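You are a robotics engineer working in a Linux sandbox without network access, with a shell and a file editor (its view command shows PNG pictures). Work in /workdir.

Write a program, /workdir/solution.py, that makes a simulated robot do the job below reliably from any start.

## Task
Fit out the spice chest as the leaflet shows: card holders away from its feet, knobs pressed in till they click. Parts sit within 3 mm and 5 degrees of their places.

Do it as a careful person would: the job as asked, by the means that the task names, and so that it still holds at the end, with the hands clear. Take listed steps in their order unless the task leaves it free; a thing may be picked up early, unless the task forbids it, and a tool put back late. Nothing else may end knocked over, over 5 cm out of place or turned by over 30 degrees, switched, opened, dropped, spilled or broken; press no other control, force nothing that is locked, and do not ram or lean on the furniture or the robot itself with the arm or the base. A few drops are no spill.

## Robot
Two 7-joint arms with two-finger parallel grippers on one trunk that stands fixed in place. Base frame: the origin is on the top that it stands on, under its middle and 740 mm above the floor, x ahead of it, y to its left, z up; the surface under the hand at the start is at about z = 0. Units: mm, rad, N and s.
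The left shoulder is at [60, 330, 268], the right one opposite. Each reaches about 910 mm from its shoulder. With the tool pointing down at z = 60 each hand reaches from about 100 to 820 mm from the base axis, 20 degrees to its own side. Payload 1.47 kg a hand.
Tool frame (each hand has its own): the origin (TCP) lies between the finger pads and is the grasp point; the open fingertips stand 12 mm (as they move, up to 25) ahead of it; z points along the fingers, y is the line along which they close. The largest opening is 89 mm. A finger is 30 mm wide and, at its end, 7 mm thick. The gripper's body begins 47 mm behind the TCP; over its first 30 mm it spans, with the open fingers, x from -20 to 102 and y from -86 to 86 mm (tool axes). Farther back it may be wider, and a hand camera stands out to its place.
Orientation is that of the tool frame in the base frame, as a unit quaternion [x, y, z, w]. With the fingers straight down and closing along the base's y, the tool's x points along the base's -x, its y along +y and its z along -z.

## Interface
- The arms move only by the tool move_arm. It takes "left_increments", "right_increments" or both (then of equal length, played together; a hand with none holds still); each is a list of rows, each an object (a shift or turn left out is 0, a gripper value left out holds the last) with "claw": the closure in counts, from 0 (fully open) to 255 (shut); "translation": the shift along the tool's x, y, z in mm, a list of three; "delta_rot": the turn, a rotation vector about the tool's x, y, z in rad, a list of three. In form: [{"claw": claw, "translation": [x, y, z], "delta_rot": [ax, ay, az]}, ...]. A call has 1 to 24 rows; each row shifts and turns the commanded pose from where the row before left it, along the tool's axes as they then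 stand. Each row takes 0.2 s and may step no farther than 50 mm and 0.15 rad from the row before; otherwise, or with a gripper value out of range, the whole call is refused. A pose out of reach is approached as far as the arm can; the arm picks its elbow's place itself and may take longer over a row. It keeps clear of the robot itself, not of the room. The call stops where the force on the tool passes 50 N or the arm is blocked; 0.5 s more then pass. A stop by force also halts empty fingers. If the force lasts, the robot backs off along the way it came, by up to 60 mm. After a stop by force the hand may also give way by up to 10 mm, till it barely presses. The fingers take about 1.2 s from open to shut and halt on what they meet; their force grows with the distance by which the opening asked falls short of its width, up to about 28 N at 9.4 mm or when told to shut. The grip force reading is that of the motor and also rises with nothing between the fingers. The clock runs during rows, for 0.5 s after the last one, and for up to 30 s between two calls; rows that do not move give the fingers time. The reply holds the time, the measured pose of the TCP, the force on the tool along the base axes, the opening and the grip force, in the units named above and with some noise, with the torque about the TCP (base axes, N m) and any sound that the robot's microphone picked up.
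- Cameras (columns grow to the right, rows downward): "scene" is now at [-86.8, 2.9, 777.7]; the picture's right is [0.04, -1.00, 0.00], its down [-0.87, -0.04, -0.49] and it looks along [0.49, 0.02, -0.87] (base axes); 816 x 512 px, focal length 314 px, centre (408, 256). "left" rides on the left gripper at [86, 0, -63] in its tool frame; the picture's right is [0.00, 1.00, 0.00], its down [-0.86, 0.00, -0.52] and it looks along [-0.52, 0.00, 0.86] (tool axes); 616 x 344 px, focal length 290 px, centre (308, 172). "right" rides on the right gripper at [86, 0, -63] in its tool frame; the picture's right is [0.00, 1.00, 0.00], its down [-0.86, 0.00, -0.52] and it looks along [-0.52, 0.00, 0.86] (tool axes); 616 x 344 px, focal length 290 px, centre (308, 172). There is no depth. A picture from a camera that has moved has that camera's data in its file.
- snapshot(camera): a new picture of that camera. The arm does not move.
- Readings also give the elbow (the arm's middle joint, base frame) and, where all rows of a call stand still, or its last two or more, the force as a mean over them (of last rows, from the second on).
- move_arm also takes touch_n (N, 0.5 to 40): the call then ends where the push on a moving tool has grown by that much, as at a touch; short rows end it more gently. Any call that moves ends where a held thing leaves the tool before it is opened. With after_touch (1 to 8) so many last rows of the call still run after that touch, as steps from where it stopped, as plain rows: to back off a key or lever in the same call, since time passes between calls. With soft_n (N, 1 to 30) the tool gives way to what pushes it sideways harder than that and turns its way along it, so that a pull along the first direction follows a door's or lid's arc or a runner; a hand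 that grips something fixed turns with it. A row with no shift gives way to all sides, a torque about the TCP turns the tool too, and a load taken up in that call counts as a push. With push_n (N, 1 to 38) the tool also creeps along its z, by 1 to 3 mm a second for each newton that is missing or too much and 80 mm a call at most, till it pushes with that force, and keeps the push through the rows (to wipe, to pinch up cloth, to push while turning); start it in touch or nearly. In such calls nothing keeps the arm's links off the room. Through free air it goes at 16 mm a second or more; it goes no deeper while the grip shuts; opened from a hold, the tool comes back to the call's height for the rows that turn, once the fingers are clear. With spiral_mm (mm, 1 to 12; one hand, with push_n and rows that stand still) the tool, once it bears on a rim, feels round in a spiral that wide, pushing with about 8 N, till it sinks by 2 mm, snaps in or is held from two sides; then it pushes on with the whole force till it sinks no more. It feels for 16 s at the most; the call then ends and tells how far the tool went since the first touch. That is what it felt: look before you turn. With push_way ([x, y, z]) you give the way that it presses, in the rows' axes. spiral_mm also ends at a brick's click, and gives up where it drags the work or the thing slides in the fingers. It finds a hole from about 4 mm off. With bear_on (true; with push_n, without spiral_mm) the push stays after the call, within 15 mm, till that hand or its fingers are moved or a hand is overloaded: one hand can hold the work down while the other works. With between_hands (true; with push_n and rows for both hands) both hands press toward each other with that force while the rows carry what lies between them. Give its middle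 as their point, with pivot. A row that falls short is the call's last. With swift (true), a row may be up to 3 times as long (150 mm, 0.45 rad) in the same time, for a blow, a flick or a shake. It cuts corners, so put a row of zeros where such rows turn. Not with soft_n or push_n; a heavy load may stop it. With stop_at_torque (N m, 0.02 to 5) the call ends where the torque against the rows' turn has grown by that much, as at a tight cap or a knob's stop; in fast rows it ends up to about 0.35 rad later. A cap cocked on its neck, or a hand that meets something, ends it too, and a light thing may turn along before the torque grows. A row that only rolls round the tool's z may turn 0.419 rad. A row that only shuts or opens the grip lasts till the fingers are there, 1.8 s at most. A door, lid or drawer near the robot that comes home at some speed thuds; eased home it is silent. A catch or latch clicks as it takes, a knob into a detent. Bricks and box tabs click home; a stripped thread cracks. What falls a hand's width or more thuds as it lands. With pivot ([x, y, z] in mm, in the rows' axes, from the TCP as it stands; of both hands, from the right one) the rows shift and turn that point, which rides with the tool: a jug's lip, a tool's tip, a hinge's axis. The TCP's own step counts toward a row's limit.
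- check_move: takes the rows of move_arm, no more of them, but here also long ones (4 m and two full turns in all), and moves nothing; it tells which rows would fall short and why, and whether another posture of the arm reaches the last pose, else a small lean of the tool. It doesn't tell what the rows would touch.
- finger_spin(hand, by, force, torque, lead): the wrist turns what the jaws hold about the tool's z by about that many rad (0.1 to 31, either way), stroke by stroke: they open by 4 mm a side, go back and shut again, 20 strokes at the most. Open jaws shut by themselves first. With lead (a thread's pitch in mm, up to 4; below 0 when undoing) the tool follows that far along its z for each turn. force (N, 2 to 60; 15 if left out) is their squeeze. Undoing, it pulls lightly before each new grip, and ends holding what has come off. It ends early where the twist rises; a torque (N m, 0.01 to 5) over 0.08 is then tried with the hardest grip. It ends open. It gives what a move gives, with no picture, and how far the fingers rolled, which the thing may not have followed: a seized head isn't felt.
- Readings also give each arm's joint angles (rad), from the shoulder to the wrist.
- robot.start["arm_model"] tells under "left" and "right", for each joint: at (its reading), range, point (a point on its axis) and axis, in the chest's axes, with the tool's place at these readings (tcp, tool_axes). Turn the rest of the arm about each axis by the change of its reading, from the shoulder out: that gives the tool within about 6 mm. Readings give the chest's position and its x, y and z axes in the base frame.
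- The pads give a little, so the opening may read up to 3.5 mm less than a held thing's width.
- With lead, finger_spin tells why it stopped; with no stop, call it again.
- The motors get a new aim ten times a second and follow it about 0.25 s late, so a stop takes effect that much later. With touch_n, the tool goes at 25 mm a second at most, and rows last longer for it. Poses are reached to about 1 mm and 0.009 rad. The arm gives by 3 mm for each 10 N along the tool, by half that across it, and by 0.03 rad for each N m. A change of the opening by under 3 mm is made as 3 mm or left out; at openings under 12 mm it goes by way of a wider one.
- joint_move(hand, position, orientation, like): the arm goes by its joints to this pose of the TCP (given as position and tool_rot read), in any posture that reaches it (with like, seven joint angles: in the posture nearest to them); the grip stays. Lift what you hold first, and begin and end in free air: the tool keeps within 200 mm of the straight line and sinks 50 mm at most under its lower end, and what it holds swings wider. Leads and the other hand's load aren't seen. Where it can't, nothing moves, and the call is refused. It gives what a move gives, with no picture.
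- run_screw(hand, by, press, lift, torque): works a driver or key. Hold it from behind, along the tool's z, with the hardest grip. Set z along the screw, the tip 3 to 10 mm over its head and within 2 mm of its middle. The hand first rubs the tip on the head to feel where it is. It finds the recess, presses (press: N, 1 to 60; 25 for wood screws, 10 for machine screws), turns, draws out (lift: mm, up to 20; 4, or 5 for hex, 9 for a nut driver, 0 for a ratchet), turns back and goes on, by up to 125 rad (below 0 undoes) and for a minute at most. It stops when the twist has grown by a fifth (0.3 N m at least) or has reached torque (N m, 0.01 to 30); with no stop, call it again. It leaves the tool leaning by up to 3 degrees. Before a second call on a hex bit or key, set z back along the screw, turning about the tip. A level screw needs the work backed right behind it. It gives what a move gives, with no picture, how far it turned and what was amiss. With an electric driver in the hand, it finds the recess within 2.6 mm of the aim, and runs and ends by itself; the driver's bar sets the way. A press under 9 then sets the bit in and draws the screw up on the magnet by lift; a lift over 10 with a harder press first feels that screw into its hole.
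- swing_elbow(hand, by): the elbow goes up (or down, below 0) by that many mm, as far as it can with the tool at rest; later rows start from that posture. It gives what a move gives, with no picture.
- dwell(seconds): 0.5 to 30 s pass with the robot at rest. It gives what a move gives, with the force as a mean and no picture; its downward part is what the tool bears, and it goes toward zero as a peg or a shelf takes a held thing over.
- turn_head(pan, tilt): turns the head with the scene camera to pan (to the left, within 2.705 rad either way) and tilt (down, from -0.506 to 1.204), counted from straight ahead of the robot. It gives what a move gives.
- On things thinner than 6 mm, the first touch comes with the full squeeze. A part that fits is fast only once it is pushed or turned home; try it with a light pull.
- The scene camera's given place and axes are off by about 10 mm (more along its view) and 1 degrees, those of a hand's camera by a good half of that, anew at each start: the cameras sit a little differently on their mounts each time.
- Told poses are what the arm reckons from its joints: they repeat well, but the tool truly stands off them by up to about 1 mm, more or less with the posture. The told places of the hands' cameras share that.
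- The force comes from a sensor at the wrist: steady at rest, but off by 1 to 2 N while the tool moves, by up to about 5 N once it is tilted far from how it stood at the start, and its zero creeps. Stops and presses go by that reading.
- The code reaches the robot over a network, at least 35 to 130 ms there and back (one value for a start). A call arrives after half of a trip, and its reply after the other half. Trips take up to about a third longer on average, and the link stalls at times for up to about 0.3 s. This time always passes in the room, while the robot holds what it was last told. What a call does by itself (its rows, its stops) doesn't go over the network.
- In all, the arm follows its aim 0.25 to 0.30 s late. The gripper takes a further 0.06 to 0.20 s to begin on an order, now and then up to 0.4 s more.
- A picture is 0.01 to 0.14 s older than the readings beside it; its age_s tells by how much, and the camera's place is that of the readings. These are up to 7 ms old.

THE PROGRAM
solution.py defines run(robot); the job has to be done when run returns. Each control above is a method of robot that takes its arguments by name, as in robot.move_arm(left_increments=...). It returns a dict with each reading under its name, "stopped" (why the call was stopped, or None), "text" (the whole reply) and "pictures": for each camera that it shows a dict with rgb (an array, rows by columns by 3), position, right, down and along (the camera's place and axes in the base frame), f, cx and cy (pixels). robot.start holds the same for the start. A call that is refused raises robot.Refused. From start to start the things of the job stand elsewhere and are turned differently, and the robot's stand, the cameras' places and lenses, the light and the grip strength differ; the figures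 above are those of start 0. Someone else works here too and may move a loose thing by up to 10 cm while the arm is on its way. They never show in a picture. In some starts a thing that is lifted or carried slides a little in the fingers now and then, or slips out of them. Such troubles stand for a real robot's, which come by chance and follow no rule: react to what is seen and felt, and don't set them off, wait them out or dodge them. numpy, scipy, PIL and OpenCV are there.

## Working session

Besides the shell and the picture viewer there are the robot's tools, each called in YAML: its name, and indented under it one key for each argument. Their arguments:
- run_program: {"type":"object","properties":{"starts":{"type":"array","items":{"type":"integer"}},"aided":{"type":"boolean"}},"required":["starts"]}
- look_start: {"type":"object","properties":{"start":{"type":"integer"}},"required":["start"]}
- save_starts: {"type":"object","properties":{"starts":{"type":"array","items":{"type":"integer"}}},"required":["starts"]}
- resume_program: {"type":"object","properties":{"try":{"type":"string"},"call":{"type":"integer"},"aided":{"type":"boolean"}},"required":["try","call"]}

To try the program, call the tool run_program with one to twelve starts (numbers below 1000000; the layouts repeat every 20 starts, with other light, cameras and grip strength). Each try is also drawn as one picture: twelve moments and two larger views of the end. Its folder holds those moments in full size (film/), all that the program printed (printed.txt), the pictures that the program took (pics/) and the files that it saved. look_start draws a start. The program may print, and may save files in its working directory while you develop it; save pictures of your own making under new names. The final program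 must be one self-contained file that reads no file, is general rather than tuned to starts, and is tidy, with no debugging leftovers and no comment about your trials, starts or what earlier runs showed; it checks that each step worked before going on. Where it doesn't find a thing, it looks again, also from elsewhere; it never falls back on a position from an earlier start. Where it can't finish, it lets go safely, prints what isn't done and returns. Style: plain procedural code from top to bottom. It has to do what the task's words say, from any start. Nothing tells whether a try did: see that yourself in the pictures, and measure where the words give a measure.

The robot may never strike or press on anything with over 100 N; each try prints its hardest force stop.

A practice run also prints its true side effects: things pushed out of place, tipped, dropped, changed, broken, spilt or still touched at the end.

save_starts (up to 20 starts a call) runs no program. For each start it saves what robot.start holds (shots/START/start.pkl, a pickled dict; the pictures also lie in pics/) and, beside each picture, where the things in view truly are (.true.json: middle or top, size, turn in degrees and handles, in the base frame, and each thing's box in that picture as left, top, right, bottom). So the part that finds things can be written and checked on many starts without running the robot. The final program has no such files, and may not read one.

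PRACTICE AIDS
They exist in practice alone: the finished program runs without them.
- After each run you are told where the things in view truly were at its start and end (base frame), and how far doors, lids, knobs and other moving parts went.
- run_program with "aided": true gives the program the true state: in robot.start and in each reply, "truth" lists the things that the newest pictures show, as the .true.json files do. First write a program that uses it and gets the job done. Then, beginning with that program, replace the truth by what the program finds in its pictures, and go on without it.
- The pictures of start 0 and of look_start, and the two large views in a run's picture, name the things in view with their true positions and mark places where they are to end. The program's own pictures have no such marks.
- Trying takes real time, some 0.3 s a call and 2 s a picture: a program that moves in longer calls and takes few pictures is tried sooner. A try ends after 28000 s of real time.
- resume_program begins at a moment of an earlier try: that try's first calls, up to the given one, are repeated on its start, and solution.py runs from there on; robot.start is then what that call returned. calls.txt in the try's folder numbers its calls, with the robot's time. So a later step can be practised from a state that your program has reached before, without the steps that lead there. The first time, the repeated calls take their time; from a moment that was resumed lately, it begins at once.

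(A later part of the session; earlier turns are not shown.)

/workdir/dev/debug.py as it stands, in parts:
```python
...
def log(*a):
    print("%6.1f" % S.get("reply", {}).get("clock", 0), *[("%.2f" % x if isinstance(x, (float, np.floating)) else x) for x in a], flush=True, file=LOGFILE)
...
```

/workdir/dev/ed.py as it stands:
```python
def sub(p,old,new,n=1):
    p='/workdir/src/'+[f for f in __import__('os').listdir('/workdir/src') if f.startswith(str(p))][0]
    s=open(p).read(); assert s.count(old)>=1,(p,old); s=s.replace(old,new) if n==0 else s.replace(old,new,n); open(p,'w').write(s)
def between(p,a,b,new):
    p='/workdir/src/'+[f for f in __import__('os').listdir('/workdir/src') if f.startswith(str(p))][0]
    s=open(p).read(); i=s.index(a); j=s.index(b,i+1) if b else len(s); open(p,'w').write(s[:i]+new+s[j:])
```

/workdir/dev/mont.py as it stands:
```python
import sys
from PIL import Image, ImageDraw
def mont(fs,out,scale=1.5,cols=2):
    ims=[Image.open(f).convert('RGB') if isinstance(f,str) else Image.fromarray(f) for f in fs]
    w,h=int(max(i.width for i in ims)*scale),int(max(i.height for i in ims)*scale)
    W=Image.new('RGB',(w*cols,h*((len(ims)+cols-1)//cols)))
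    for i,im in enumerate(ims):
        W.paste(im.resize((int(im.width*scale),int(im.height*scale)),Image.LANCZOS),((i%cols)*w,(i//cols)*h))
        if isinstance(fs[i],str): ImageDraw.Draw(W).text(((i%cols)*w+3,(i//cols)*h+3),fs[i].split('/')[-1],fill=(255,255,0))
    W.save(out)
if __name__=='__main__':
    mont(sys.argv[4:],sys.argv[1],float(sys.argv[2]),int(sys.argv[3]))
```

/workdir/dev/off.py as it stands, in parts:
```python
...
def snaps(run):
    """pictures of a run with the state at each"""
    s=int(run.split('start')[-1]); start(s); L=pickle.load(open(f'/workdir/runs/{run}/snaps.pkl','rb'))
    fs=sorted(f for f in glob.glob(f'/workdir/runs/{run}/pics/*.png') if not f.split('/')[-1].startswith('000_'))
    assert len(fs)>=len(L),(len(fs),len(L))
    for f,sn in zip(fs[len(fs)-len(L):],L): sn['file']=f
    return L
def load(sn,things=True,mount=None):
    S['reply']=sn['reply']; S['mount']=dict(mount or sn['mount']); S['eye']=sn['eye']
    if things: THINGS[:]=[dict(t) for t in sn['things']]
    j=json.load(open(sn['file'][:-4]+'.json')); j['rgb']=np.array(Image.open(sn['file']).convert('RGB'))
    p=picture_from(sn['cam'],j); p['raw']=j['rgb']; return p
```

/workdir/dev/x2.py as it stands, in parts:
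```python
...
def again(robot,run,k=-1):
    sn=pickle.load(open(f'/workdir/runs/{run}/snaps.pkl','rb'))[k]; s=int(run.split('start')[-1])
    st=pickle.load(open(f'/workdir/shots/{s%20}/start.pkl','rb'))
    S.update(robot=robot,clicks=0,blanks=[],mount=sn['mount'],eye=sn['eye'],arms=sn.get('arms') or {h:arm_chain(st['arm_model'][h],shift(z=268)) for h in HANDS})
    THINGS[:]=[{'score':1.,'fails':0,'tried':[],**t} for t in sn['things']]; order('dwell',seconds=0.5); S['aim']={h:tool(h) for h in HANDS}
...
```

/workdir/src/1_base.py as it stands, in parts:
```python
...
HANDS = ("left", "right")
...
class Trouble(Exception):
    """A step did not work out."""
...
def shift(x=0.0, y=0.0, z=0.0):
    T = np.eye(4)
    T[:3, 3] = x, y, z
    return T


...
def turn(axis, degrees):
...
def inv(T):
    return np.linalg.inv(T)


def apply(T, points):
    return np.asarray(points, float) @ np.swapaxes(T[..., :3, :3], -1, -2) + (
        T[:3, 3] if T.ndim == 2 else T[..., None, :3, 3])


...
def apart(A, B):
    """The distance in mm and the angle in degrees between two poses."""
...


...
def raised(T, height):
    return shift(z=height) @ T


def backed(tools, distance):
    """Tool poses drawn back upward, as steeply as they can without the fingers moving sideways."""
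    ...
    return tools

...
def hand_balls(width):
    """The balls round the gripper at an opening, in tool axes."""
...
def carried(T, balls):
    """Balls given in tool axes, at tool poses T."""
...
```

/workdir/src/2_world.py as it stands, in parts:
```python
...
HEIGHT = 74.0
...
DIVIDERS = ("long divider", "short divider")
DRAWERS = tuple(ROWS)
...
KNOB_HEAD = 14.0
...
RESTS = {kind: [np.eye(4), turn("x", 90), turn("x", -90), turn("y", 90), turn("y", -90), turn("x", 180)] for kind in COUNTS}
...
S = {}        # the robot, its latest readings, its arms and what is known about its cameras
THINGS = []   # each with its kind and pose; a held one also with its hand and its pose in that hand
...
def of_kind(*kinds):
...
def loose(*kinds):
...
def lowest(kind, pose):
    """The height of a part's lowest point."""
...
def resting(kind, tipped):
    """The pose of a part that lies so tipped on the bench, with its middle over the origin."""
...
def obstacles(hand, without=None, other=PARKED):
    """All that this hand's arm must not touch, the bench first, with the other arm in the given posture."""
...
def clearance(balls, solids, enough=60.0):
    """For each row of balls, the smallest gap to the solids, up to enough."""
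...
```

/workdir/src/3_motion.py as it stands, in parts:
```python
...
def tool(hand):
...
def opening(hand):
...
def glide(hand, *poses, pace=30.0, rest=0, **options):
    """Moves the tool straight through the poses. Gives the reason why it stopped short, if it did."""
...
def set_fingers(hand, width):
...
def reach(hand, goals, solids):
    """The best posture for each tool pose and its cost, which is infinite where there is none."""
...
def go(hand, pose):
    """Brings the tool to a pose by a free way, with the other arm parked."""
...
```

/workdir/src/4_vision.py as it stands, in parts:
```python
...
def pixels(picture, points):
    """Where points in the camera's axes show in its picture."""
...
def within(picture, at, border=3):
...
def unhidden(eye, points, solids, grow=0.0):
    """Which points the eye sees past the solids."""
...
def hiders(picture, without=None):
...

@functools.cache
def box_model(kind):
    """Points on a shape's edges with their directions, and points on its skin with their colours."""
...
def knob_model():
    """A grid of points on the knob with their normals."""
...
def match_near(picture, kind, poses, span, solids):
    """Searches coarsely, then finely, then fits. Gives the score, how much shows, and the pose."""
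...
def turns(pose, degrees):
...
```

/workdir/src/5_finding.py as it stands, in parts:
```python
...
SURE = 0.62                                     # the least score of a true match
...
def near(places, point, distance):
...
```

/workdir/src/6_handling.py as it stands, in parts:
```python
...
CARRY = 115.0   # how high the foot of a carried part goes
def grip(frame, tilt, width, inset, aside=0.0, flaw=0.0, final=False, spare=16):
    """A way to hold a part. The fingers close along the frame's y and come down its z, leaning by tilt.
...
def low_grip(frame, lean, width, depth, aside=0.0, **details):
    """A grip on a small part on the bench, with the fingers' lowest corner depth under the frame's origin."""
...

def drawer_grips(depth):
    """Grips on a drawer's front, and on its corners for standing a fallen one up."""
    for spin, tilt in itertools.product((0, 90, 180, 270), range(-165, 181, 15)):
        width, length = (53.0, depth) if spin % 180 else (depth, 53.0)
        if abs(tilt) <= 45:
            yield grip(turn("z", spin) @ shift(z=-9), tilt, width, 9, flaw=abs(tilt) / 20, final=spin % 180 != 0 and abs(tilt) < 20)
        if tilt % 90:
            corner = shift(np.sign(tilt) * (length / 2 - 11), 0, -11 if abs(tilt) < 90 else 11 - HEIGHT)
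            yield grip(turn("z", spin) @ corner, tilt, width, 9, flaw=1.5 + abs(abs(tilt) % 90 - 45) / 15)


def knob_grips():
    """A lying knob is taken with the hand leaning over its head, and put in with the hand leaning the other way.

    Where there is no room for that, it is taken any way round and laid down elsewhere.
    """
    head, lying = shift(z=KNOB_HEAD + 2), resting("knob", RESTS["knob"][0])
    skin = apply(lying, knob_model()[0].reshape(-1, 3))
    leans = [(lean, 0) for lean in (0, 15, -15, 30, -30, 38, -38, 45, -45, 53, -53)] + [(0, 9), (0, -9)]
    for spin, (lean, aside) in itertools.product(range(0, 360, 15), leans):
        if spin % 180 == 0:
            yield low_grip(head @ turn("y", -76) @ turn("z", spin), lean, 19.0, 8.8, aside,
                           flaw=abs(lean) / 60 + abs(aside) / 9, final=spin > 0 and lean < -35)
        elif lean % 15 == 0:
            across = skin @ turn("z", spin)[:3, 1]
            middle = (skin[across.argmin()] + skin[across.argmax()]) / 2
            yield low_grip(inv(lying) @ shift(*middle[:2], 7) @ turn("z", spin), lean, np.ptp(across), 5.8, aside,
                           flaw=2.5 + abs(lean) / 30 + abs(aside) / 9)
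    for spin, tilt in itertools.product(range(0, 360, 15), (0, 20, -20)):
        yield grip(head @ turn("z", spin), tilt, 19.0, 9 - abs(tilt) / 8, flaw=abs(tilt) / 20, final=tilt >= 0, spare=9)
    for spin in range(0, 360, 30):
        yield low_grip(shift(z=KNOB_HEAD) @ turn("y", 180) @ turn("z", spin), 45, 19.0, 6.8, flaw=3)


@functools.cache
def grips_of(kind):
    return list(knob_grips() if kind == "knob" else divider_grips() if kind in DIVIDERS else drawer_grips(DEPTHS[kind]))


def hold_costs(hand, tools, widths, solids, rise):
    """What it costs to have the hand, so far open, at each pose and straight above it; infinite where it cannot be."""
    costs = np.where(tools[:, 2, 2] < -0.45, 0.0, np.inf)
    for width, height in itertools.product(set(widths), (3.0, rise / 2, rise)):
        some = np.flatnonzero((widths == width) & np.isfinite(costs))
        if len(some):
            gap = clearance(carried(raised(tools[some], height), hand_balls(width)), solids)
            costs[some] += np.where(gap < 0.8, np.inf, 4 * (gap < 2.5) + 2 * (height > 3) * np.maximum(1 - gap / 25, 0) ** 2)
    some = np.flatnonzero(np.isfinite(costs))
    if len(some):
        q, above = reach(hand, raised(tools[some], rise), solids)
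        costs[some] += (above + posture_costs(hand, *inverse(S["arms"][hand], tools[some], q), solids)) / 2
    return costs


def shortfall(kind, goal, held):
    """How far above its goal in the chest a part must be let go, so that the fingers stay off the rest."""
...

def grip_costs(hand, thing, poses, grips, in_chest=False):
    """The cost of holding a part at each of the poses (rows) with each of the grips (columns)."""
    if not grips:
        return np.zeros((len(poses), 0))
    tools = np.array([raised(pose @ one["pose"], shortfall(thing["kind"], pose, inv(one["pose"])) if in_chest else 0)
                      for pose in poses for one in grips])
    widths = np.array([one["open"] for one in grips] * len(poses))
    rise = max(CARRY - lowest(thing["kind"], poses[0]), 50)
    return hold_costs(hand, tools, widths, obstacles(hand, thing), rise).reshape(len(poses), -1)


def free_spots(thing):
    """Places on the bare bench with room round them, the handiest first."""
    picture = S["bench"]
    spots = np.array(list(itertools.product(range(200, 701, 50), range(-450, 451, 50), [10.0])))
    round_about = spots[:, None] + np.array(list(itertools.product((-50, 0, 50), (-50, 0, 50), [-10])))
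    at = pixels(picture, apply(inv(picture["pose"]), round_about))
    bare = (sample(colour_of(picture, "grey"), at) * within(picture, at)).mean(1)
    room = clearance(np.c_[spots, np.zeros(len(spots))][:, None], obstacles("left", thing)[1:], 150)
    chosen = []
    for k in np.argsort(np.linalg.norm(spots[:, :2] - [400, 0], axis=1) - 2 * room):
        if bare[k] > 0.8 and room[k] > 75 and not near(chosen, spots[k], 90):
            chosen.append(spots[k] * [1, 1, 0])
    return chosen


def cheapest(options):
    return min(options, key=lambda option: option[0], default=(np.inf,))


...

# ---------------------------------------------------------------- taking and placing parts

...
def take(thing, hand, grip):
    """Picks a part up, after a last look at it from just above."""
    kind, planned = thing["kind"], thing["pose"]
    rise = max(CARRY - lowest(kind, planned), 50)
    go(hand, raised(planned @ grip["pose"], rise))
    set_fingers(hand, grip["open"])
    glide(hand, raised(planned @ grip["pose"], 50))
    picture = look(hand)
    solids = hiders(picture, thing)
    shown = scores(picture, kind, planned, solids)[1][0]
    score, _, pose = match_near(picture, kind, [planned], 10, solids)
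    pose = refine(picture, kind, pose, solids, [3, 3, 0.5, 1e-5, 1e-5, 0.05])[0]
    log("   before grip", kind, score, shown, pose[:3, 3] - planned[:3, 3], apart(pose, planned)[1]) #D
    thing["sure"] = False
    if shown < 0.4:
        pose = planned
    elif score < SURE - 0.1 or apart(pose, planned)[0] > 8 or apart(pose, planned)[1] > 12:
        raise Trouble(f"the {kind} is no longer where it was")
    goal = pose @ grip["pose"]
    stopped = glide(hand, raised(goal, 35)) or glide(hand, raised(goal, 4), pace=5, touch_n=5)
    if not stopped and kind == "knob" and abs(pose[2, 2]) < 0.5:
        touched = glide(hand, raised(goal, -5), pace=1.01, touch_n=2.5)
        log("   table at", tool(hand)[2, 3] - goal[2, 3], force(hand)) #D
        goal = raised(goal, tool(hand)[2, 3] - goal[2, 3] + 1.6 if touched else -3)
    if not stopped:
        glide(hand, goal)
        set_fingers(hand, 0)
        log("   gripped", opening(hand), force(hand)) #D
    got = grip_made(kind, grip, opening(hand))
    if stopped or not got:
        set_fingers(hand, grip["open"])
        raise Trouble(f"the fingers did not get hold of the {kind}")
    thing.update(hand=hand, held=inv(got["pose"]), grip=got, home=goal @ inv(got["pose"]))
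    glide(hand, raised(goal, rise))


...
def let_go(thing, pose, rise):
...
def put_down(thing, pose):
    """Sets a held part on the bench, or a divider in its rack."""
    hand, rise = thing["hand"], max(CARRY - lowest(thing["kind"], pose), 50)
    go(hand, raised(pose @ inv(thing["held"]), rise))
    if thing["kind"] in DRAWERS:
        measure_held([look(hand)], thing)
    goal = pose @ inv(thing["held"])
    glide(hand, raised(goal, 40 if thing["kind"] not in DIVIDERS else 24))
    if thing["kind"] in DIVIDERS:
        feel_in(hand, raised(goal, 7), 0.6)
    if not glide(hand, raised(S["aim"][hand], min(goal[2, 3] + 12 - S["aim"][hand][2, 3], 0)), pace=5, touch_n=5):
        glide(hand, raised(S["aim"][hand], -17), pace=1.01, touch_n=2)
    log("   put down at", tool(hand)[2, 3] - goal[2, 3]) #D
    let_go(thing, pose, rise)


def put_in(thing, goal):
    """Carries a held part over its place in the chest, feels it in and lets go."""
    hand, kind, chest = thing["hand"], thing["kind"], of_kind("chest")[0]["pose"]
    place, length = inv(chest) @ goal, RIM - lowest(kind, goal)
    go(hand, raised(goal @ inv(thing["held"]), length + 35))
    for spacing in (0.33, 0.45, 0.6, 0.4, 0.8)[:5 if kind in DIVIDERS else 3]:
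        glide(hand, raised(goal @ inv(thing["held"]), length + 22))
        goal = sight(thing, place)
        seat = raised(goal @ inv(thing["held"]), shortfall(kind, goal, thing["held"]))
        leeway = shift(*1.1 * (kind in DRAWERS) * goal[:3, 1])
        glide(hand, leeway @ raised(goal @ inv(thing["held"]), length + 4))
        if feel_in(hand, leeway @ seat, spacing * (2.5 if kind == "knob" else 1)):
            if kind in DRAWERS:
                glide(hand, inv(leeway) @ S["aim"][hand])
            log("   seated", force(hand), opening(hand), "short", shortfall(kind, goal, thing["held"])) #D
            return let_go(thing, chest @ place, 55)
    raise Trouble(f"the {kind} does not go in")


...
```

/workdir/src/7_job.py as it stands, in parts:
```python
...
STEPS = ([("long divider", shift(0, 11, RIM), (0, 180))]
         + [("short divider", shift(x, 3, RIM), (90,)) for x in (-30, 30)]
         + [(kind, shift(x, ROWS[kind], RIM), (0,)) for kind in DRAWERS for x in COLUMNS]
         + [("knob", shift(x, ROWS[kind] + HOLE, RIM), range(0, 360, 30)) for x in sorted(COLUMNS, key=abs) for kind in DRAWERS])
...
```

```bash
cd /workdir; ls runs | tail -30; cat dev/ed.py dev/off.py dev/t6.py dev/dry.py dev/x5.py
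```

```text
015_start6
016_start0
016_start2
017_start0
017_start2
018_start0
019_start0
020_start0
021_start0
022_start0
022_start1
022_start2
022_start3
022_start4
022_start6
023_start11
023_start12
023_start13
023_start2
023_start3
023_start5
023_start6
023_start7
023_start8
023_start9
024_start14
024_start15
024_start16
024_start18
024_start7
def sub(p,old,new,n=1):
    p='/workdir/src/'+[f for f in __import__('os').listdir('/workdir/src') if f.startswith(str(p))][0]
    s=open(p).read(); assert s.count(old)>=1,(p,old); s=s.replace(old,new) if n==0 else s.replace(old,new,n); open(p,'w').write(s)
def between(p,a,b,new):
    p='/workdir/src/'+[f for f in __import__('os').listdir('/workdir/src') if f.startswith(str(p))][0]
    s=open(p).read(); i=s.index(a); j=s.index(b,i+1) if b else len(s); open(p,'w').write(s[:i]+new+s[j:])
# offline helpers: exec the sources, load saved pictures
import sys,glob,json,pickle,time,os
from PIL import Image
for f in sorted(glob.glob('/workdir/src/[0-9]_*.py')): exec(compile(open(f).read(),f,'exec'))
exec(open('/workdir/dev/debug.py').read())
sys.path.insert(0,'/workdir/dev')
from mont import mont
def start(s):
    st=pickle.load(open(f'/workdir/shots/{s%20}/start.pkl','rb'))
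    S.update(blanks=[],eye={h:MOUNT for h in HANDS},reply=dict(st),arms={h:arm_chain(st['arm_model'][h],shift(0,0,268)) for h in HANDS},mount={c:np.zeros(6) for c in ('left','right','scene')})
    THINGS.clear(); return st
MOUNT=np.eye(4); MOUNT[:3,:3]=np.array([[0,1,0],[-0.8545,0,-0.5194],[-0.5194,0,0.8545]]).T; MOUNT[:3,3]=86,0,-63
def pic(f,width=88.7,parked=False):
    j=json.load(open(f[:-4]+'.json')); j['rgb']=np.array(Image.open(f).convert('RGB')); cam=f[:-4].split('_')[-1].rstrip('0123456789')
    if cam in HANDS:
        T=np.eye(4); T[:3,:3]=np.transpose([j['right'],j['down'],j['along']]); T[:3,3]=j['position']; T=T@inv(MOUNT)
        S['reply'][cam+'_position']=T[:3,3]; S['reply'][cam+'_tool_rot']=Rotation.from_matrix(T[:3,:3]).as_quat(); S['reply'][cam+'_grip_width']=width
    if parked:
        for h in HANDS: S['reply'][h+'_joint angles']=PARKED
    p=picture_from(cam,j); p['raw']=j['rgb']; return p
def truth(s):
    out={}
    for c in ('scene','left','right'):
        for t in json.load(open(f'/workdir/shots/{s%20}/pics/000_{c}.true.json'))['things']: out[tuple(t['centre'])]=t
    return list(out.values())
def mount0():
    S['mount']['left']=np.array([-1.81,-5.89,1.13,.0063,.0002,.0092]); S['mount']['right']=np.array([-1.89,2.04,3.4,.0071,.0101,.0073])
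def snaps(run):
    """pictures of a run with the state at each"""
    s=int(run.split('start')[-1]); start(s); L=pickle.load(open(f'/workdir/runs/{run}/snaps.pkl','rb'))
    fs=sorted(f for f in glob.glob(f'/workdir/runs/{run}/pics/*.png') if not f.split('/')[-1].startswith('000_'))
    assert len(fs)>=len(L),(len(fs),len(L))
    for f,sn in zip(fs[len(fs)-len(L):],L): sn['file']=f
    return L
def load(sn,things=True,mount=None):
    S['reply']=sn['reply']; S['mount']=dict(mount or sn['mount']); S['eye']=sn['eye']
    if things: THINGS[:]=[dict(t) for t in sn['things']]
    j=json.load(open(sn['file'][:-4]+'.json')); j['rgb']=np.array(Image.open(sn['file']).convert('RGB'))
    p=picture_from(sn['cam'],j); p['raw']=j['rgb']; return p
exec(open('/workdir/dev/off.py').read())
def world(s,filled=False):
    st=start(s); tr=truth(s)
    ld=[t for t in tr if 'long' in t['name']][0]
    C=shift(*ld['centre'][:2])@turn('z',ld['yaw'])@shift(265,-107)
    new_thing('chest',C); new_thing('rack',C@shift(-265,42)); new_thing('block',C@shift(275.9,157.7)); 
    lf=[t for t in tr if 'leaflet' in t['name']]
    new_thing('leaflet',shift(*lf[0]['centre'][:2])@turn('z',lf[0]['yaw'])@shift(0,-80)@turn('x',62) if lf else C@shift(-39,210)@turn('x',62))
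    new_thing('back board',C@shift(0,420)); new_thing('clutter',C@shift(580,332))
    if filled:
        for k in DRAWERS:
            for x in COLUMNS: new_thing(k,C@shift(x,ROWS[k],80))['done']=True
    else:
        new_thing('long divider',C@shift(-265,107,80)); new_thing('short divider',C@shift(-265,42,80)); new_thing('short divider',C@shift(-265,-23,80))
    for t in tr:
        if 'drawer' in t['name'] and not filled: new_thing(t['name'],shift(*t['centre'][:2],74)@turn('z',t['yaw']))
        if 'knob' in t['name']:
            new_thing('knob',shift(*t['centre'][:2],18) if t['tilt']==0 else lying(t['centre'],t['yaw']))['c']=t['centre']
    p=picture_from('scene',st['pictures']['scene']); p['colours'][...,1]=1; S['bench']=p
    return C
def lying(c,yaw): return shift(*c[:2])@turn('z',yaw)@shift(7)@resting('knob',turn('y',76))
if __name__=='__main__':
  for s in map(int,sys.argv[1:]):
    C=world(s,True); t0=time.time(); G=grips_of('knob'); out=[]
    for th in of_kind('knob'):
        P=th['pose']; poses=[P] if P[2,2]>.9 else [lying(th['c'],y) for y in range(0,360,15)]
        c=np.min([grip_costs(h,th,poses,G).min(1) for h in HANDS],0)
        if not np.isfinite(c).all(): out.append('C(%d,%d) B(%d,%d) '%(*apply(inv(C),th['c'])[:2],*th['c'][:2])+''.join('.' if np.isfinite(x) else 'X' for x in c))
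    print(s,round(heading(C)),len(of_kind('knob')),sum(t['pose'][2,2]>.9 for t in of_kind('knob')),*out,sep='  ',flush=True)
# dry.py STARTS: kinematic dry run of the whole job with vision replaced by the truth
src=open('/workdir/dev/t6.py').read().split("if __name__")[0]; exec(src)
VERB='-v' in sys.argv
class Fake:
    class Refused(Exception): pass
    def __init__(s,st): s.r={k:v for k,v in st.items() if k!='pictures'}; s.r.update(stopped=None,clock=0); s.n=0
    def put(s,hand,q):
        T=forward(S['arms'][hand],q)[0][0]; s.r=dict(s.r); s.r[hand+'_joint angles']=np.array(q); s.r[hand+'_position']=T[:3,3]; s.r[hand+'_tool_rot']=Rotation.from_matrix(T[:3,:3]).as_quat(); s.r['stopped']=None; return s.r
    def joint_move(s,hand,position,like,orientation): s.n+=1; s.r['clock']+=2; return s.put(hand,like)
    def turn_head(s,**a): return s.r
    def move_arm(s,touch_n=None,**a):
        s.n+=1; s.r['clock']+=1
        for key,rows in a.items():
            hand=key.split('_')[0]; T=S['aim'][hand]; q=joints(hand)
            for row in rows:
                if 'claw' in row:
                    s.r=dict(s.r); s.r[hand+'_grip_width']=max(OPEN-0.349*row['claw'],s.width if row['claw']>250 else 0); s.r['stopped']=None; continue
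                T=T@twist(np.r_[row['translation'],row['delta_rot']]); q2,ok=inverse(S['arms'][hand],T[None],q[None]); q=q2[0]
                if not ok[0] and apart(forward(S['arms'][hand],q)[0][0],T)[0]>3: NOTES.append('glide out of reach'); VERB and print('  OOR',T[:3,3],q,apart(forward(S['arms'][hand],q)[0][0],T))
                g=clearance(arm_balls(S['arms'][hand],q)[1],obstacles(hand,other=joints(OTHER[hand])))[0]
                if g<5: NOTES.append('arm gap'); VERB and print('  GAP',g,T[:3,3],q)
                s.put(hand,q)
            if touch_n and abs(rows[0]['translation'][2])+abs(rows[0]['translation'][0])<4.3 and s.touch: s.r['stopped']='touch as was asked'; S['clicks']+=1
        return s.r
def look(cam):
    told=tool(cam)@S['eye'][cam] if cam in HANDS else S['bench']['pose']
    return {**S['bench'],'camera':cam,'pose':told,'told':told,'robot':hand_solids(cam)[:4]+hand_solids(OTHER[cam]) if cam in HANDS else [],**({'f':290,'centre':np.array([308,172]),'rgb':np.zeros((344,616,3))} if cam in HANDS else {})}
def match_near(p,kind,poses,span,solids):
    e=outward(kind,apply(inv(poses[0]),p['pose'][:3,3]))[0][:,:3]; e=apply(poses[0],e)
    shown=(within(p,pixels(p,apply(inv(p['pose']),e)))&unhidden(p['pose'][:3,3],e,solids)).mean()
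    if shown<0.3: NOTES.append(f'{kind} shown {shown:.2f}')
    return .9,shown,poses[0]
def refine(p,kind,pose,*a,**k): return pose,.9
def measure_held(*a): pass
def chest_in(p): return of_kind('chest')[0]['pose']
def locate_chest(p,pose,span): return .9,pose
def correct_camera(*a): pass
def glance(kinds): head_view(0,1)
def recognise(p,kinds,place,span,solids,rests):
    t=min(loose(*kinds),key=lambda t:np.linalg.norm(middle_of(t)-place)); return [(.9,t['pose'],t['kind'])]
def scores(p,kind,pose,solids,*a): return [.9],[match_near(p,kind,[pose],0,solids)[1]]
def search(p,kind,poses,*a): return .9,poses[0]
def feel_in(hand,seat,*a): glide(hand,seat); return True
_take=take; _press=press_home; _route=route
def take(thing,hand,grip): S['robot'].width=grip['width']; _take(thing,hand,grip); S['robot'].width=0
def press_home(thing):
    S['robot'].touch=True
    try: _press(thing)
    finally: S['robot'].touch=False
def route(hand,goal):
    t=time.time()
    try: w=_route(hand,goal)
    except Trouble: NOTES.append('NO ROUTE'); VERB and print('  NOROUTE',hand,joints(hand),goal,tool(hand)[:3,3],forward(S['arms'][hand],goal)[0][0,:3,3]); pickle.dump((hand,goal,S['reply'],THINGS),open('/tmp/nr.pkl','wb')); raise
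    finally: STAT['rt']+=time.time()-t
    STAT[len(w)]+=1; return w
def log(*a):
    if VERB: print(*[("%.2f" % x if isinstance(x, (float, np.floating)) else x) for x in a])
    elif 'TROUBLE' in a[0] or 'failed' in a[0]: NOTES.append(' '.join(map(str,a)))
    if a[0]=='PLAN': PL.append(f"{a[1][0]}{a[2][0].upper()}{'' if a[3] else '*'}{a[4]:.0f}")
import collections
def setup(s):
    global C
    C=world(s); st=S['reply']; S.update(clicks=0,blanks=[],eye={h:MOUNT for h in HANDS}); r=S['robot']=Fake(st); r.width=0; r.touch=False; S['reply']=r.r
    for h in HANDS: S['reply']=r.put(h,joints(h))
    S['aim']={h:tool(h) for h in HANDS}
    p=S['bench']; u,v=np.meshgrid(np.arange(p['rgb'].shape[1]),np.arange(p['rgb'].shape[0])); d=np.dstack([(u-p['centre'][0])/p['f'],(v-p['centre'][1])/p['f'],np.ones(u.shape)])@p['pose'][:3,:3].T
    P=apply(inv(C),(p['pose'][:3,3]-d*(p['pose'][2,3]/np.minimum(d[...,2:],-1e-3))).reshape(-1,3)).reshape(d.shape); p['colours'][...,1]=(np.abs(P[...,0])<730)&(np.abs(P[...,1])<450)
    for t in of_kind(*DIVIDERS): t['sure']=True
if __name__=='__main__':
  for s in [int(a) for a in sys.argv[1:] if a.isdigit()]:
    NOTES=[];PL=[];STAT=collections.Counter(); t0=time.time(); setup(s)
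    try:
        for h in HANDS: park(h)
        for h in HANDS: calibrate(h,False)
        head_view(0,1); rack=of_kind('rack')[0]; ps=[]
        for k in range(2): ps.append(view_of(apply(rack["pose"], [0, 0, 40]), 250, HANDS, ps, rack, rack["pose"][:3, 0]))
        for st in STEPS:
            if not loose(st[0]): NOTES.append('unknown '+st[0]); continue
            fit_part(*st)
    except Trouble as e: NOTES.append(f'STOPPED {e}')
    print(s,round(heading(C)),'%.0fs'%(time.time()-t0),S['robot'].n,'calls',{k:round(v) for k,v in STAT.items()},' '.join(PL),dict(collections.Counter(NOTES)),flush=True)
# drop experiment (aided): lets parts fall on purpose and photographs them
def look(camera):
    r=S["robot"].snapshot(camera=camera); p=picture_from(camera,r["pictures"][camera]); S['truth']=r.get('truth')
    SNAPS.append({'cam':camera,'reply':{k:v for k,v in S['reply'].items() if k not in('pictures','text','truth','arm_model')},'things':[dict(t) for t in THINGS],'mount':dict(S['mount']),'eye':S['eye'],'arms':S['arms'],'truth':S['truth'],'tag':S.get('tag')})
    pickle.dump(SNAPS,open('snaps.pkl','wb'))
    return p
def tlist():
    t=S['truth']; return t['things'] if isinstance(t,dict) else t
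def run(robot):
    wake(robot); survey(); read_rack(); glance(DRAWERS)
    rng=np.random.default_rng(int(abs(S['mount']['left'][0])*1e4))
    chest=of_kind('chest')[0]['pose']
    steps=[STEPS[k] for k in list(rng.permutation(3))+[3,6,4,7,5]]
    for n,(kind,place,spins) in enumerate(steps):
        try:
            S['tag']=None; S['bench']=head_view(*HEAD_VIEWS[0]); before=[tuple(t['centre']) for t in tlist()]
            things=[t for t in loose(kind) if not t.get('fell')]
            if not things: continue
            thing=things[rng.integers(len(things))]
            if not thing['sure'] and not inspect(thing): continue
            hand,how,pose,in_chest=plan(thing,[chest@place@turn('z',s) for s in spins]); take(thing,hand,how)
            share=rng.choice([0,0,rng.uniform(0.1,1)]); A=S['aim'][hand]; claw=int((OPEN-opening(hand)-8)/0.349)
            if share:
                v=(pose[:3,3]-thing['pose'][:3,3])*[1,1,0]*share; v=v*min(1,250/np.linalg.norm(v)); B=shift(*v)@A
            else:
                glide(hand,raised(A,-50)); A=S['aim'][hand]; B=raised(A,75)
            way=[A]+between(A,B,30); rows=[{'translation':(inv(a)@b)[:3,3].tolist()} for a,b in zip(way,way[1:])]
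            rows[max(len(rows)-3,0)]['claw']=claw
            thing['hand']=None; order('move_arm',**{hand+'_increments':rows}); S['aim'][hand]=tool(hand); at=tool(hand)[:3,3]; forget(thing)
            order('dwell',seconds=1); clear_hands()
            S['tag']=(n,kind,'head'); head_view(*HEAD_VIEWS[0])
            new=[t for t in tlist() if t['name']==kind and min(np.linalg.norm(np.subtract(t['centre'],b)) for b in before)>1.5]
            log('DROP',n,kind,share,at,[(t['centre'],t['yaw'],t['tilt'],t['foot_top_z']) for t in new])
            c=np.array(new[0]['centre']) if new else middle_of({'pose':thing['home'],'kind':kind})
            if c[2]<-5: continue
            ob=new_thing('clutter',shift(c[0],c[1],max(c[2]-50,-40))); ps=[]
            for k in range(3):
                S['tag']=(n,kind,tuple(c)); ps.append(view_of(c+np.r_[rng.normal(0,10,2),0],240,HANDS,ps,ob,slope=60))
        except Trouble as e:
            log('TROUBLE',e)
            with contextlib.suppress(Trouble): clear_hands()
```

View /workdir/start0/pics/000_scene.png

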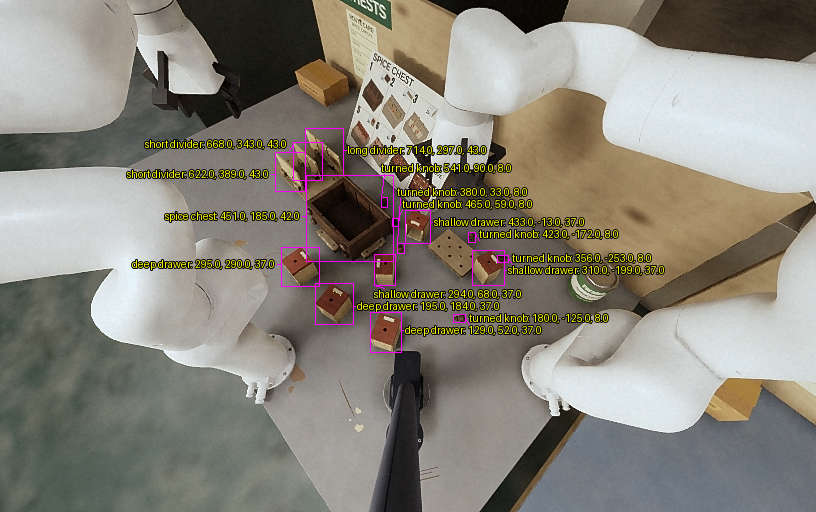

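```bash
cd /workdir && cp -r src /tmp/src_bak && cat > /tmp/e1.py <<'EOF'
exec(open('/workdir/dev/ed.py').read())
between(6,'def drawer_grips','@functools.cache','''def drawer_grips(depth):
    """Grips on each face of a drawer, in its middle and at its ends. Only those across its front can put it in."""
    for side, spin, tilt, end in itertools.product(RESTS[DRAWERS[0]], (0, 90, 180, 270), range(-45, 46, 15), (-1, 0, 1)):
        frame = shift(z=-HEIGHT / 2) @ inv(side) @ turn("z", spin)
        length, width, height = np.round(np.abs([53.0, depth, HEIGHT] @ frame[:3, :3]))
        frame = frame @ shift(end * (length / 2 - 11), 0, height / 2 - 9 - 2 * abs(end))
        front = side[2, 2] > 0.5 and not end
        if width == depth and frame[2, 3] < -24:
            frame, width = shift(y=-1.1) @ frame, depth - 2.7
        flaw = 1.5 + (45 - abs(tilt)) / 30 if end else abs(tilt) / 20 + 0.5 * (not front)
        if end * tilt >= 0 and end + tilt != -46:
            yield grip(frame, tilt, width, 9, flaw=flaw + (width == HEIGHT), final=front and width == 53 and abs(tilt) < 20)


def knob_grips():
    """A lying knob is taken with the hand leaning over its head, and put in with the hand leaning the other way.

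    Where there is no room for that, it is taken any way round and laid down elsewhere.
    """
    head, lying = shift(z=KNOB_HEAD + 2), resting("knob", RESTS["knob"][0])
    skin = apply(lying, knob_model()[0].reshape(-1, 3))
    leans = [(lean, 0) for lean in (0, 15, -15, 30, -30, 38, -38, 45, -45, 53, -53)] + [(0, 9), (0, -9)]
    for spin, (lean, aside) in itertools.product(range(0, 360, 15), leans):
        if spin % 180 == 0:
            yield low_grip(head @ turn("y", -76) @ turn("z", spin), lean, 19.0, 8.8, aside,
                           flaw=abs(lean) / 60 + abs(aside) / 9, final=spin > 0 and lean < -35)
            yield low_grip(shift(z=KNOB_HEAD) @ turn("y", 180) @ turn("z", spin), lean, 19.0, 6.0, aside,
                           flaw=2 + abs(lean) / 60 + abs(aside) / 9)
        elif lean % 15 == 0:
            across = skin @ turn("z", spin)[:3, 1]
            middle = (skin[across.argmin()] + skin[across.argmax()]) / 2
            yield low_grip(inv(lying) @ shift(*middle[:2], 7) @ turn("z", spin), lean, np.ptp(across), 5.8, aside,
                           flaw=2.5 + abs(lean) / 30 + abs(aside) / 9)
    for tilt in (0, 20, -20):
        yield grip(head, tilt, 19.0, 9 - abs(tilt) / 8, flaw=abs(tilt) / 20, final=tilt >= 0, spare=9)


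''')
sub(6,'''"""What it costs to have the hand, so far open, at each pose and straight above it; infinite where it cannot be."""''',
 '''"""What it costs to have the hand, so far open, at each pose and on the way there; infinite where it cannot be."""''')
sub(6,'carried(raised(tools[some], height), hand_balls(width))','carried(backed(tools[some], height), hand_balls(width))')
sub(6,'q, above = reach(hand, raised(tools[some], rise), solids)','q, above = reach(hand, backed(tools[some], rise), solids)')
between(6,'def grip_costs','def free_spots','''def rise_from(kind, pose):
    return max(CARRY - lowest(kind, pose), 50)


def grip_costs(thing, poses, wanted=True, in_chest=False):
    """The cost of holding a part: by hand, by pose and by grip. It is infinite for the grips that are not wanted."""
    kind = thing["kind"]
    costs = np.full((len(HANDS), len(poses), len(grips_of(kind))), np.inf)
    columns = np.flatnonzero(np.broadcast_to(wanted, costs.shape[2]))
    pairs = [(pose, grips_of(kind)[column]) for pose in poses for column in columns]
    tools = np.array([raised(pose @ one["pose"], in_chest and shortfall(kind, pose, inv(one["pose"]))) for pose, one in pairs])
    widths = np.array([one["open"] for _, one in pairs])
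    for hand, rows in zip(HANDS, costs):
        rows[:, columns] = hold_costs(hand, tools, widths, obstacles(hand, thing), rise_from(kind, poses[0])).reshape(len(poses), -1)
    return costs


''')
between(6,'def cheapest','# ---------------------------------------------------------------- taking','''def lying_at(spot, kind, rests):
    return [shift(*spot) @ turn("z", yaw) @ resting(kind, tipped) for tipped in rests for yaw in range(0, 360, 30)]


def plan(thing, goals):
    """Chooses a hand, a grip and where the part goes next: to a goal, or first to a better place on the bench."""
    kind, grips = thing["kind"], grips_of(thing["kind"])
    flaws, final = (np.array([one[key] for one in grips]) for key in ("flaw", "final"))
    starts = turns(thing["pose"], range(0, 360, 15) if kind == "knob" and abs(thing["pose"][2, 2]) > 0.9 else [0])
    takes, ends = grip_costs(thing, starts) + flaws, grip_costs(thing, goals, final, True)
    for hand, tried in thing["tried"]:
        takes[HANDS.index(hand)] += [[3 * (apart(start @ one["pose"], tried)[1] < 10) for one in grips] for start in starts]

    def choice(puts, poses):
        total = takes.min(1) + puts.min(1)
        h, g = np.unravel_index(total.argmin(), total.shape)
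        return total[h, g], starts[takes[h, :, g].argmin()], HANDS[h], grips[g], poses[puts[h, :, g].argmin()], puts is ends

    best = choice(ends, goals)
    for rests, wanted, bearable in ((RESTS[kind][:1], final | (takes.min((0, 1)) < takes.min() + 2.4), 6), (RESTS[kind], True, 25)):
        if best[0] > bearable and kind not in DIVIDERS and np.isfinite(takes.min()):
            for k, spot in enumerate(free_spots(thing)[:8 if len(rests) == 1 else 3]):
                poses = lying_at(spot, kind, rests)
                holds, onward = grip_costs(thing, poses, wanted), ends.min(1)
                for _ in range(3):
                    puts = holds + 3 + (holds + flaws + onward[:, None]).min((0, 2))[:, None]
                    onward = np.minimum(onward, puts.min(1))
                best = min(best, choice(puts, poses), key=lambda option: option[0])
                if np.isfinite(best[0]) and (k or len(rests) > 1):
                    break
    if not np.isfinite(best[0]):
        raise Trouble(f"no way to handle the {kind} where it lies")
    S["plan cost"] = best[0] #D
    thing["pose"] = best[1]
    return best[2:]


''')
sub(6,'''    rise = max(CARRY - lowest(kind, planned), 50)
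    go(hand, raised(planned @ grip["pose"], rise))
    set_fingers(hand, grip["open"])
    glide(hand, raised(planned @ grip["pose"], 50))
''','''    rise = rise_from(kind, planned)
    thing["tried"].append((hand, planned @ grip["pose"]))
    go(hand, backed(planned @ grip["pose"], rise))
    set_fingers(hand, grip["open"])
    glide(hand, backed(planned @ grip["pose"], 50))
''')
sub(6,'''    thing["sure"] = False
    if shown < 0.4:''','''    if shown < 0.4:''')
sub(6,'apart(pose, planned)[0] > 8 or','apart(pose, planned)[0] > 12 or')
sub(6,'stopped = glide(hand, raised(goal, 35)) or glide(hand, raised(goal, 4), pace=5, touch_n=5)','stopped = glide(hand, backed(goal, 35)) or glide(hand, backed(goal, 4), pace=5, touch_n=5)')
sub(6,'''    thing.update(hand=hand, held=inv(got["pose"]), grip=got, home=goal @ inv(got["pose"]))
    glide(hand, raised(goal, rise))''','''    thing.update(hand=hand, held=inv(got["pose"]), grip=got, home=goal @ inv(got["pose"]))
    glide(hand, backed(goal, rise))''')
sub(6,'''hand, rise = thing["hand"], max(CARRY - lowest(thing["kind"], pose), 50)''','''hand, rise = thing["hand"], rise_from(thing["kind"], pose)''')
sub(6,'''def put_in(thing, goal):''','''def set_aside(thing):
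    """Puts a held part where it can be taken again. If the arm gets to no such place, sets it on what lies below."""
    hand, kind = thing["hand"], thing["kind"]
    if kind in DIVIDERS:
        others = [other["pose"][:3, 3] for other in loose(*DIVIDERS) if other is not thing]
        poses = [slot for slot in S["slots"] if not near(others, slot[:3, 3], 30)]
    else:
        as_held = shift(*-thing["pose"][:3, 3]) @ thing["pose"]
        poses = [pose for spot in free_spots(thing)[:3] for pose in lying_at(spot, kind, RESTS[kind] + [as_held])]
    poses = np.array(poses + [thing["home"]])
    costs = hold_costs(hand, raised(poses @ inv(thing["held"]), 6), np.full(len(poses), opening(hand) + 10), obstacles(hand, thing), CARRY)
    for k in np.argsort(costs + 6 * (np.abs(poses[:, 2, 2] - RESTS[kind][0][2, 2]) > 0.01))[:3]:
        with contextlib.suppress(Trouble):
            if thing["hand"] and np.isfinite(costs[k]):
                put_down(thing, poses[k])
    if thing["hand"]:
        glide(hand, raised(tool(hand), -lowest(kind, thing["pose"])), pace=3, touch_n=3)
        let_go(thing, thing["pose"], CARRY)


def put_in(thing, goal):''')
sub(6,'''        leeway = shift(*1.1''','''        room = clearance(carried(raised(seat, 3)[None], hand_balls(opening(hand))), obstacles(hand, thing))[0]
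        log("   room", room, "short", shortfall(kind, goal, thing["held"])) #D
        if room < -2 or shortfall(kind, goal, thing["held"]) > (3.5 if kind == "knob" else 38):
            raise Trouble(f"the {kind} has slid too far in the fingers")
        leeway = shift(*1.1''')
EOF
python3 /tmp/e1.py; grep -h "seated" runs/023_*/log.txt | awk '{print $NF}' | sort -n | uniq -c | tr '\n' ';'; echo; grep -h "in place?" runs/023_*/log.txt | awk '{k=$4; s=($4=="knob")?$5:$6; a[k]=a[k]" "s} END{for(k in a) print k, a[k]}'
```

```text
     11 0.00;      1 0.52;      1 0.72;      1 0.82;      1 1.00;      1 1.59;      1 2.24;      1 2.32;      1 2.38;      1 2.39;      1 2.44;      1 2.48;      1 2.60;      1 2.66;      1 2.67;      1 2.74;      2 2.77;      1 2.84;      1 2.87;      2 2.93;      2 2.97;      1 3.01;      1 3.09;      1 3.11;      1 3.15;      1 3.29;      1 3.42;      1 3.62;      1 3.70;      1 4.21;      1 4.28;      1 8.20;      1 15.64;      1 18.37;      1 18.53;      1 18.63;      1 18.69;      1 18.95;      1 19.00;      2 19.01;      2 19.03;      1 19.07;      1 19.10;      1 19.11;      1 19.15;      1 19.19;      1 19.23;      1 19.32;      2 19.37;      1 19.44;      1 19.50;      1 19.63;      1 19.65;      1 19.68;      2 19.76;      1 19.88;      1 19.96;      1 19.98;      1 20.07;      1 20.10;      1 20.25;      1 20.32;      1 20.38;      1 20.47;      1 20.50;      1 20.51;      1 20.78;      1 21.04;      1 21.08;      1 21.44;      1 22.12;      1 22.19;      1 22.36;      1 22.55;      1 22.67;      1 23.12;      1 23.51;      1 25.40;      1 25.54;      1 25.58;      1 25.80;      1 25.86;      1 25.99;      1 26.06;      1 26.18;      1 26.22;      1 26.32;      1 26.46;      1 26.68;      1 29.79;      1 30.06;
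shallow  0.62 0.64 0.66 0.57 0.65 0.58 0.64 0.63 0.65 0.60 0.57 0.64 0.61 0.62 0.64 0.64 0.62 0.62 0.67 0.57
deep  0.69 0.65 0.61 0.62 0.69 0.59 0.58 0.67 0.69 0.68 0.65 0.64 0.65 0.60 0.59 0.66 0.67 0.62 0.62 0.68 0.59 0.65 0.67 0.70 0.71
short  0.65 0.68 0.70 0.70 0.65 0.66 0.66 0.73 0.68 0.72 0.69 0.66 0.68 0.72 0.67 0.67 0.68 0.68
long  0.74 0.76 0.78 0.82 0.73 0.76 0.80 0.77 0.75
knob  0.80 0.82 0.85 0.80 0.80 0.82 0.83 0.82 0.84 0.82 0.51 0.81 0.79 0.80 0.85 0.81 0.76 0.80 0.71 0.88 0.78 0.80 0.83 0.86 0.75 0.77 0.82 0.81 0.78 0.85 0.81 0.81 0.81 0.80 0.86 0.81
```

```bash
cd /workdir && cat > /tmp/e2.py <<'EOF'
exec(open('/workdir/dev/ed.py').read())
sub(6,'(3.5 if kind == "knob" else 38)','(5 if kind == "knob" else 38)')
sub(6,'''def press_home(thing):''','''def shows_in_place(picture, thing, pose):
    """Whether the picture shows the part at this pose in the chest: a knob's outline, or the colours of any other's top."""
    kind, solids = thing["kind"], hiders(picture, thing)
    if kind == "knob":
        return match_near(picture, kind, [raised(pose, 1)], 4, solids)[0] #X > SURE - 0.04
    top = box_model(kind)[1]
    top = top[(top[:, 2] >= 0) & unhidden(picture["pose"][:3, 3], apply(pose, top[:, :3]), picture["robot"])]
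    at = pixels(picture, apply(inv(picture["pose"]) @ pose, top[:, :3]))
    top, at = top[within(picture, at)], np.round(at[within(picture, at)]).astype(int)
    return picture["colours"][at[:, 1], at[:, 0], top[:, 3].astype(int)].sum() / (len(top) + 1) #X > 0.55


def press_home(thing):''')
EOF
python3 /tmp/e2.py; cat > /tmp/t1.py <<'EOF'
exec(open('/workdir/dev/off.py').read())
import collections
pos=collections.defaultdict(list); neg=collections.defaultdict(list)
for run in ('023_start3','023_start6','023_start9','023_start13','023_start12'):
    L=snaps(run)
    for sn in L:
        if sn['cam']=='scene' or sn['reply'][sn['cam']+'_grip_width']>3: continue
        p=load(sn); C=of_kind('chest')[0]['pose']
        for kind,place,spins in STEPS:
            g=C@place@turn('z',spins[0])
            there=[t for t in of_kind(kind) if apart(t['pose'],g)[0]<3]
            stage=sum(t['done'] for t in THINGS)
            k=[i for i,s in enumerate(STEPS) if s[1] is place][0]
            if there and not there[0]['done']: pos[kind].append(shows_in_place(p,there[0],g))
            elif not there and k<=stage+1: neg[kind].append(shows_in_place(p,{'kind':kind},g))
for k in pos: print(k,np.sort(pos[k]),'\n   neg',np.sort(neg[k]))
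EOF
python3 /tmp/t1.py
```

```text
long divider [0.8  0.8  0.82 0.83 0.83] 
   neg []
short divider [0.76 0.78 0.79 0.83 0.83 0.83 0.86 0.86 0.86 0.86] 
   neg [0.03 0.06 0.13 0.19 0.2  0.21 0.26 0.28 0.35 0.39]
deep drawer [0.6  0.61 0.68 0.73 0.74 0.76 0.78 0.84 0.85 0.85 0.91 0.93 0.93 0.95 0.95] 
   neg [0. 0. 0. 0. 0. 0. 0. 0. 0. 0. 0. 0. 0. 0. 0.]
shallow drawer [0.62 0.71 0.78 0.82 0.83 0.85 0.89 0.9  0.9  0.92 0.92 0.93 0.93 0.93 0.93] 
   neg [0. 0. 0. 0. 0. 0. 0. 0. 0. 0. 0. 0. 0. 0. 0.]
knob [0.51 0.71 0.76 0.77 0.79 0.8  0.8  0.8  0.8  0.8  0.8  0.8  0.8  0.8  0.81 0.81 0.81 0.81 0.82 0.82 0.82 0.82 0.83 0.83 0.84 0.85 0.85 0.86 0.86 0.88] 
   neg [0.08 0.1  0.17 0.21 0.26 0.28 0.37 0.38 0.38 0.38 0.39 0.39 0.4  0.4  0.4  0.41 0.41 0.41 0.42 0.43 0.45 0.45 0.46 0.47 0.47 0.47 0.48 0.48 0.5  0.52 0.54]
```

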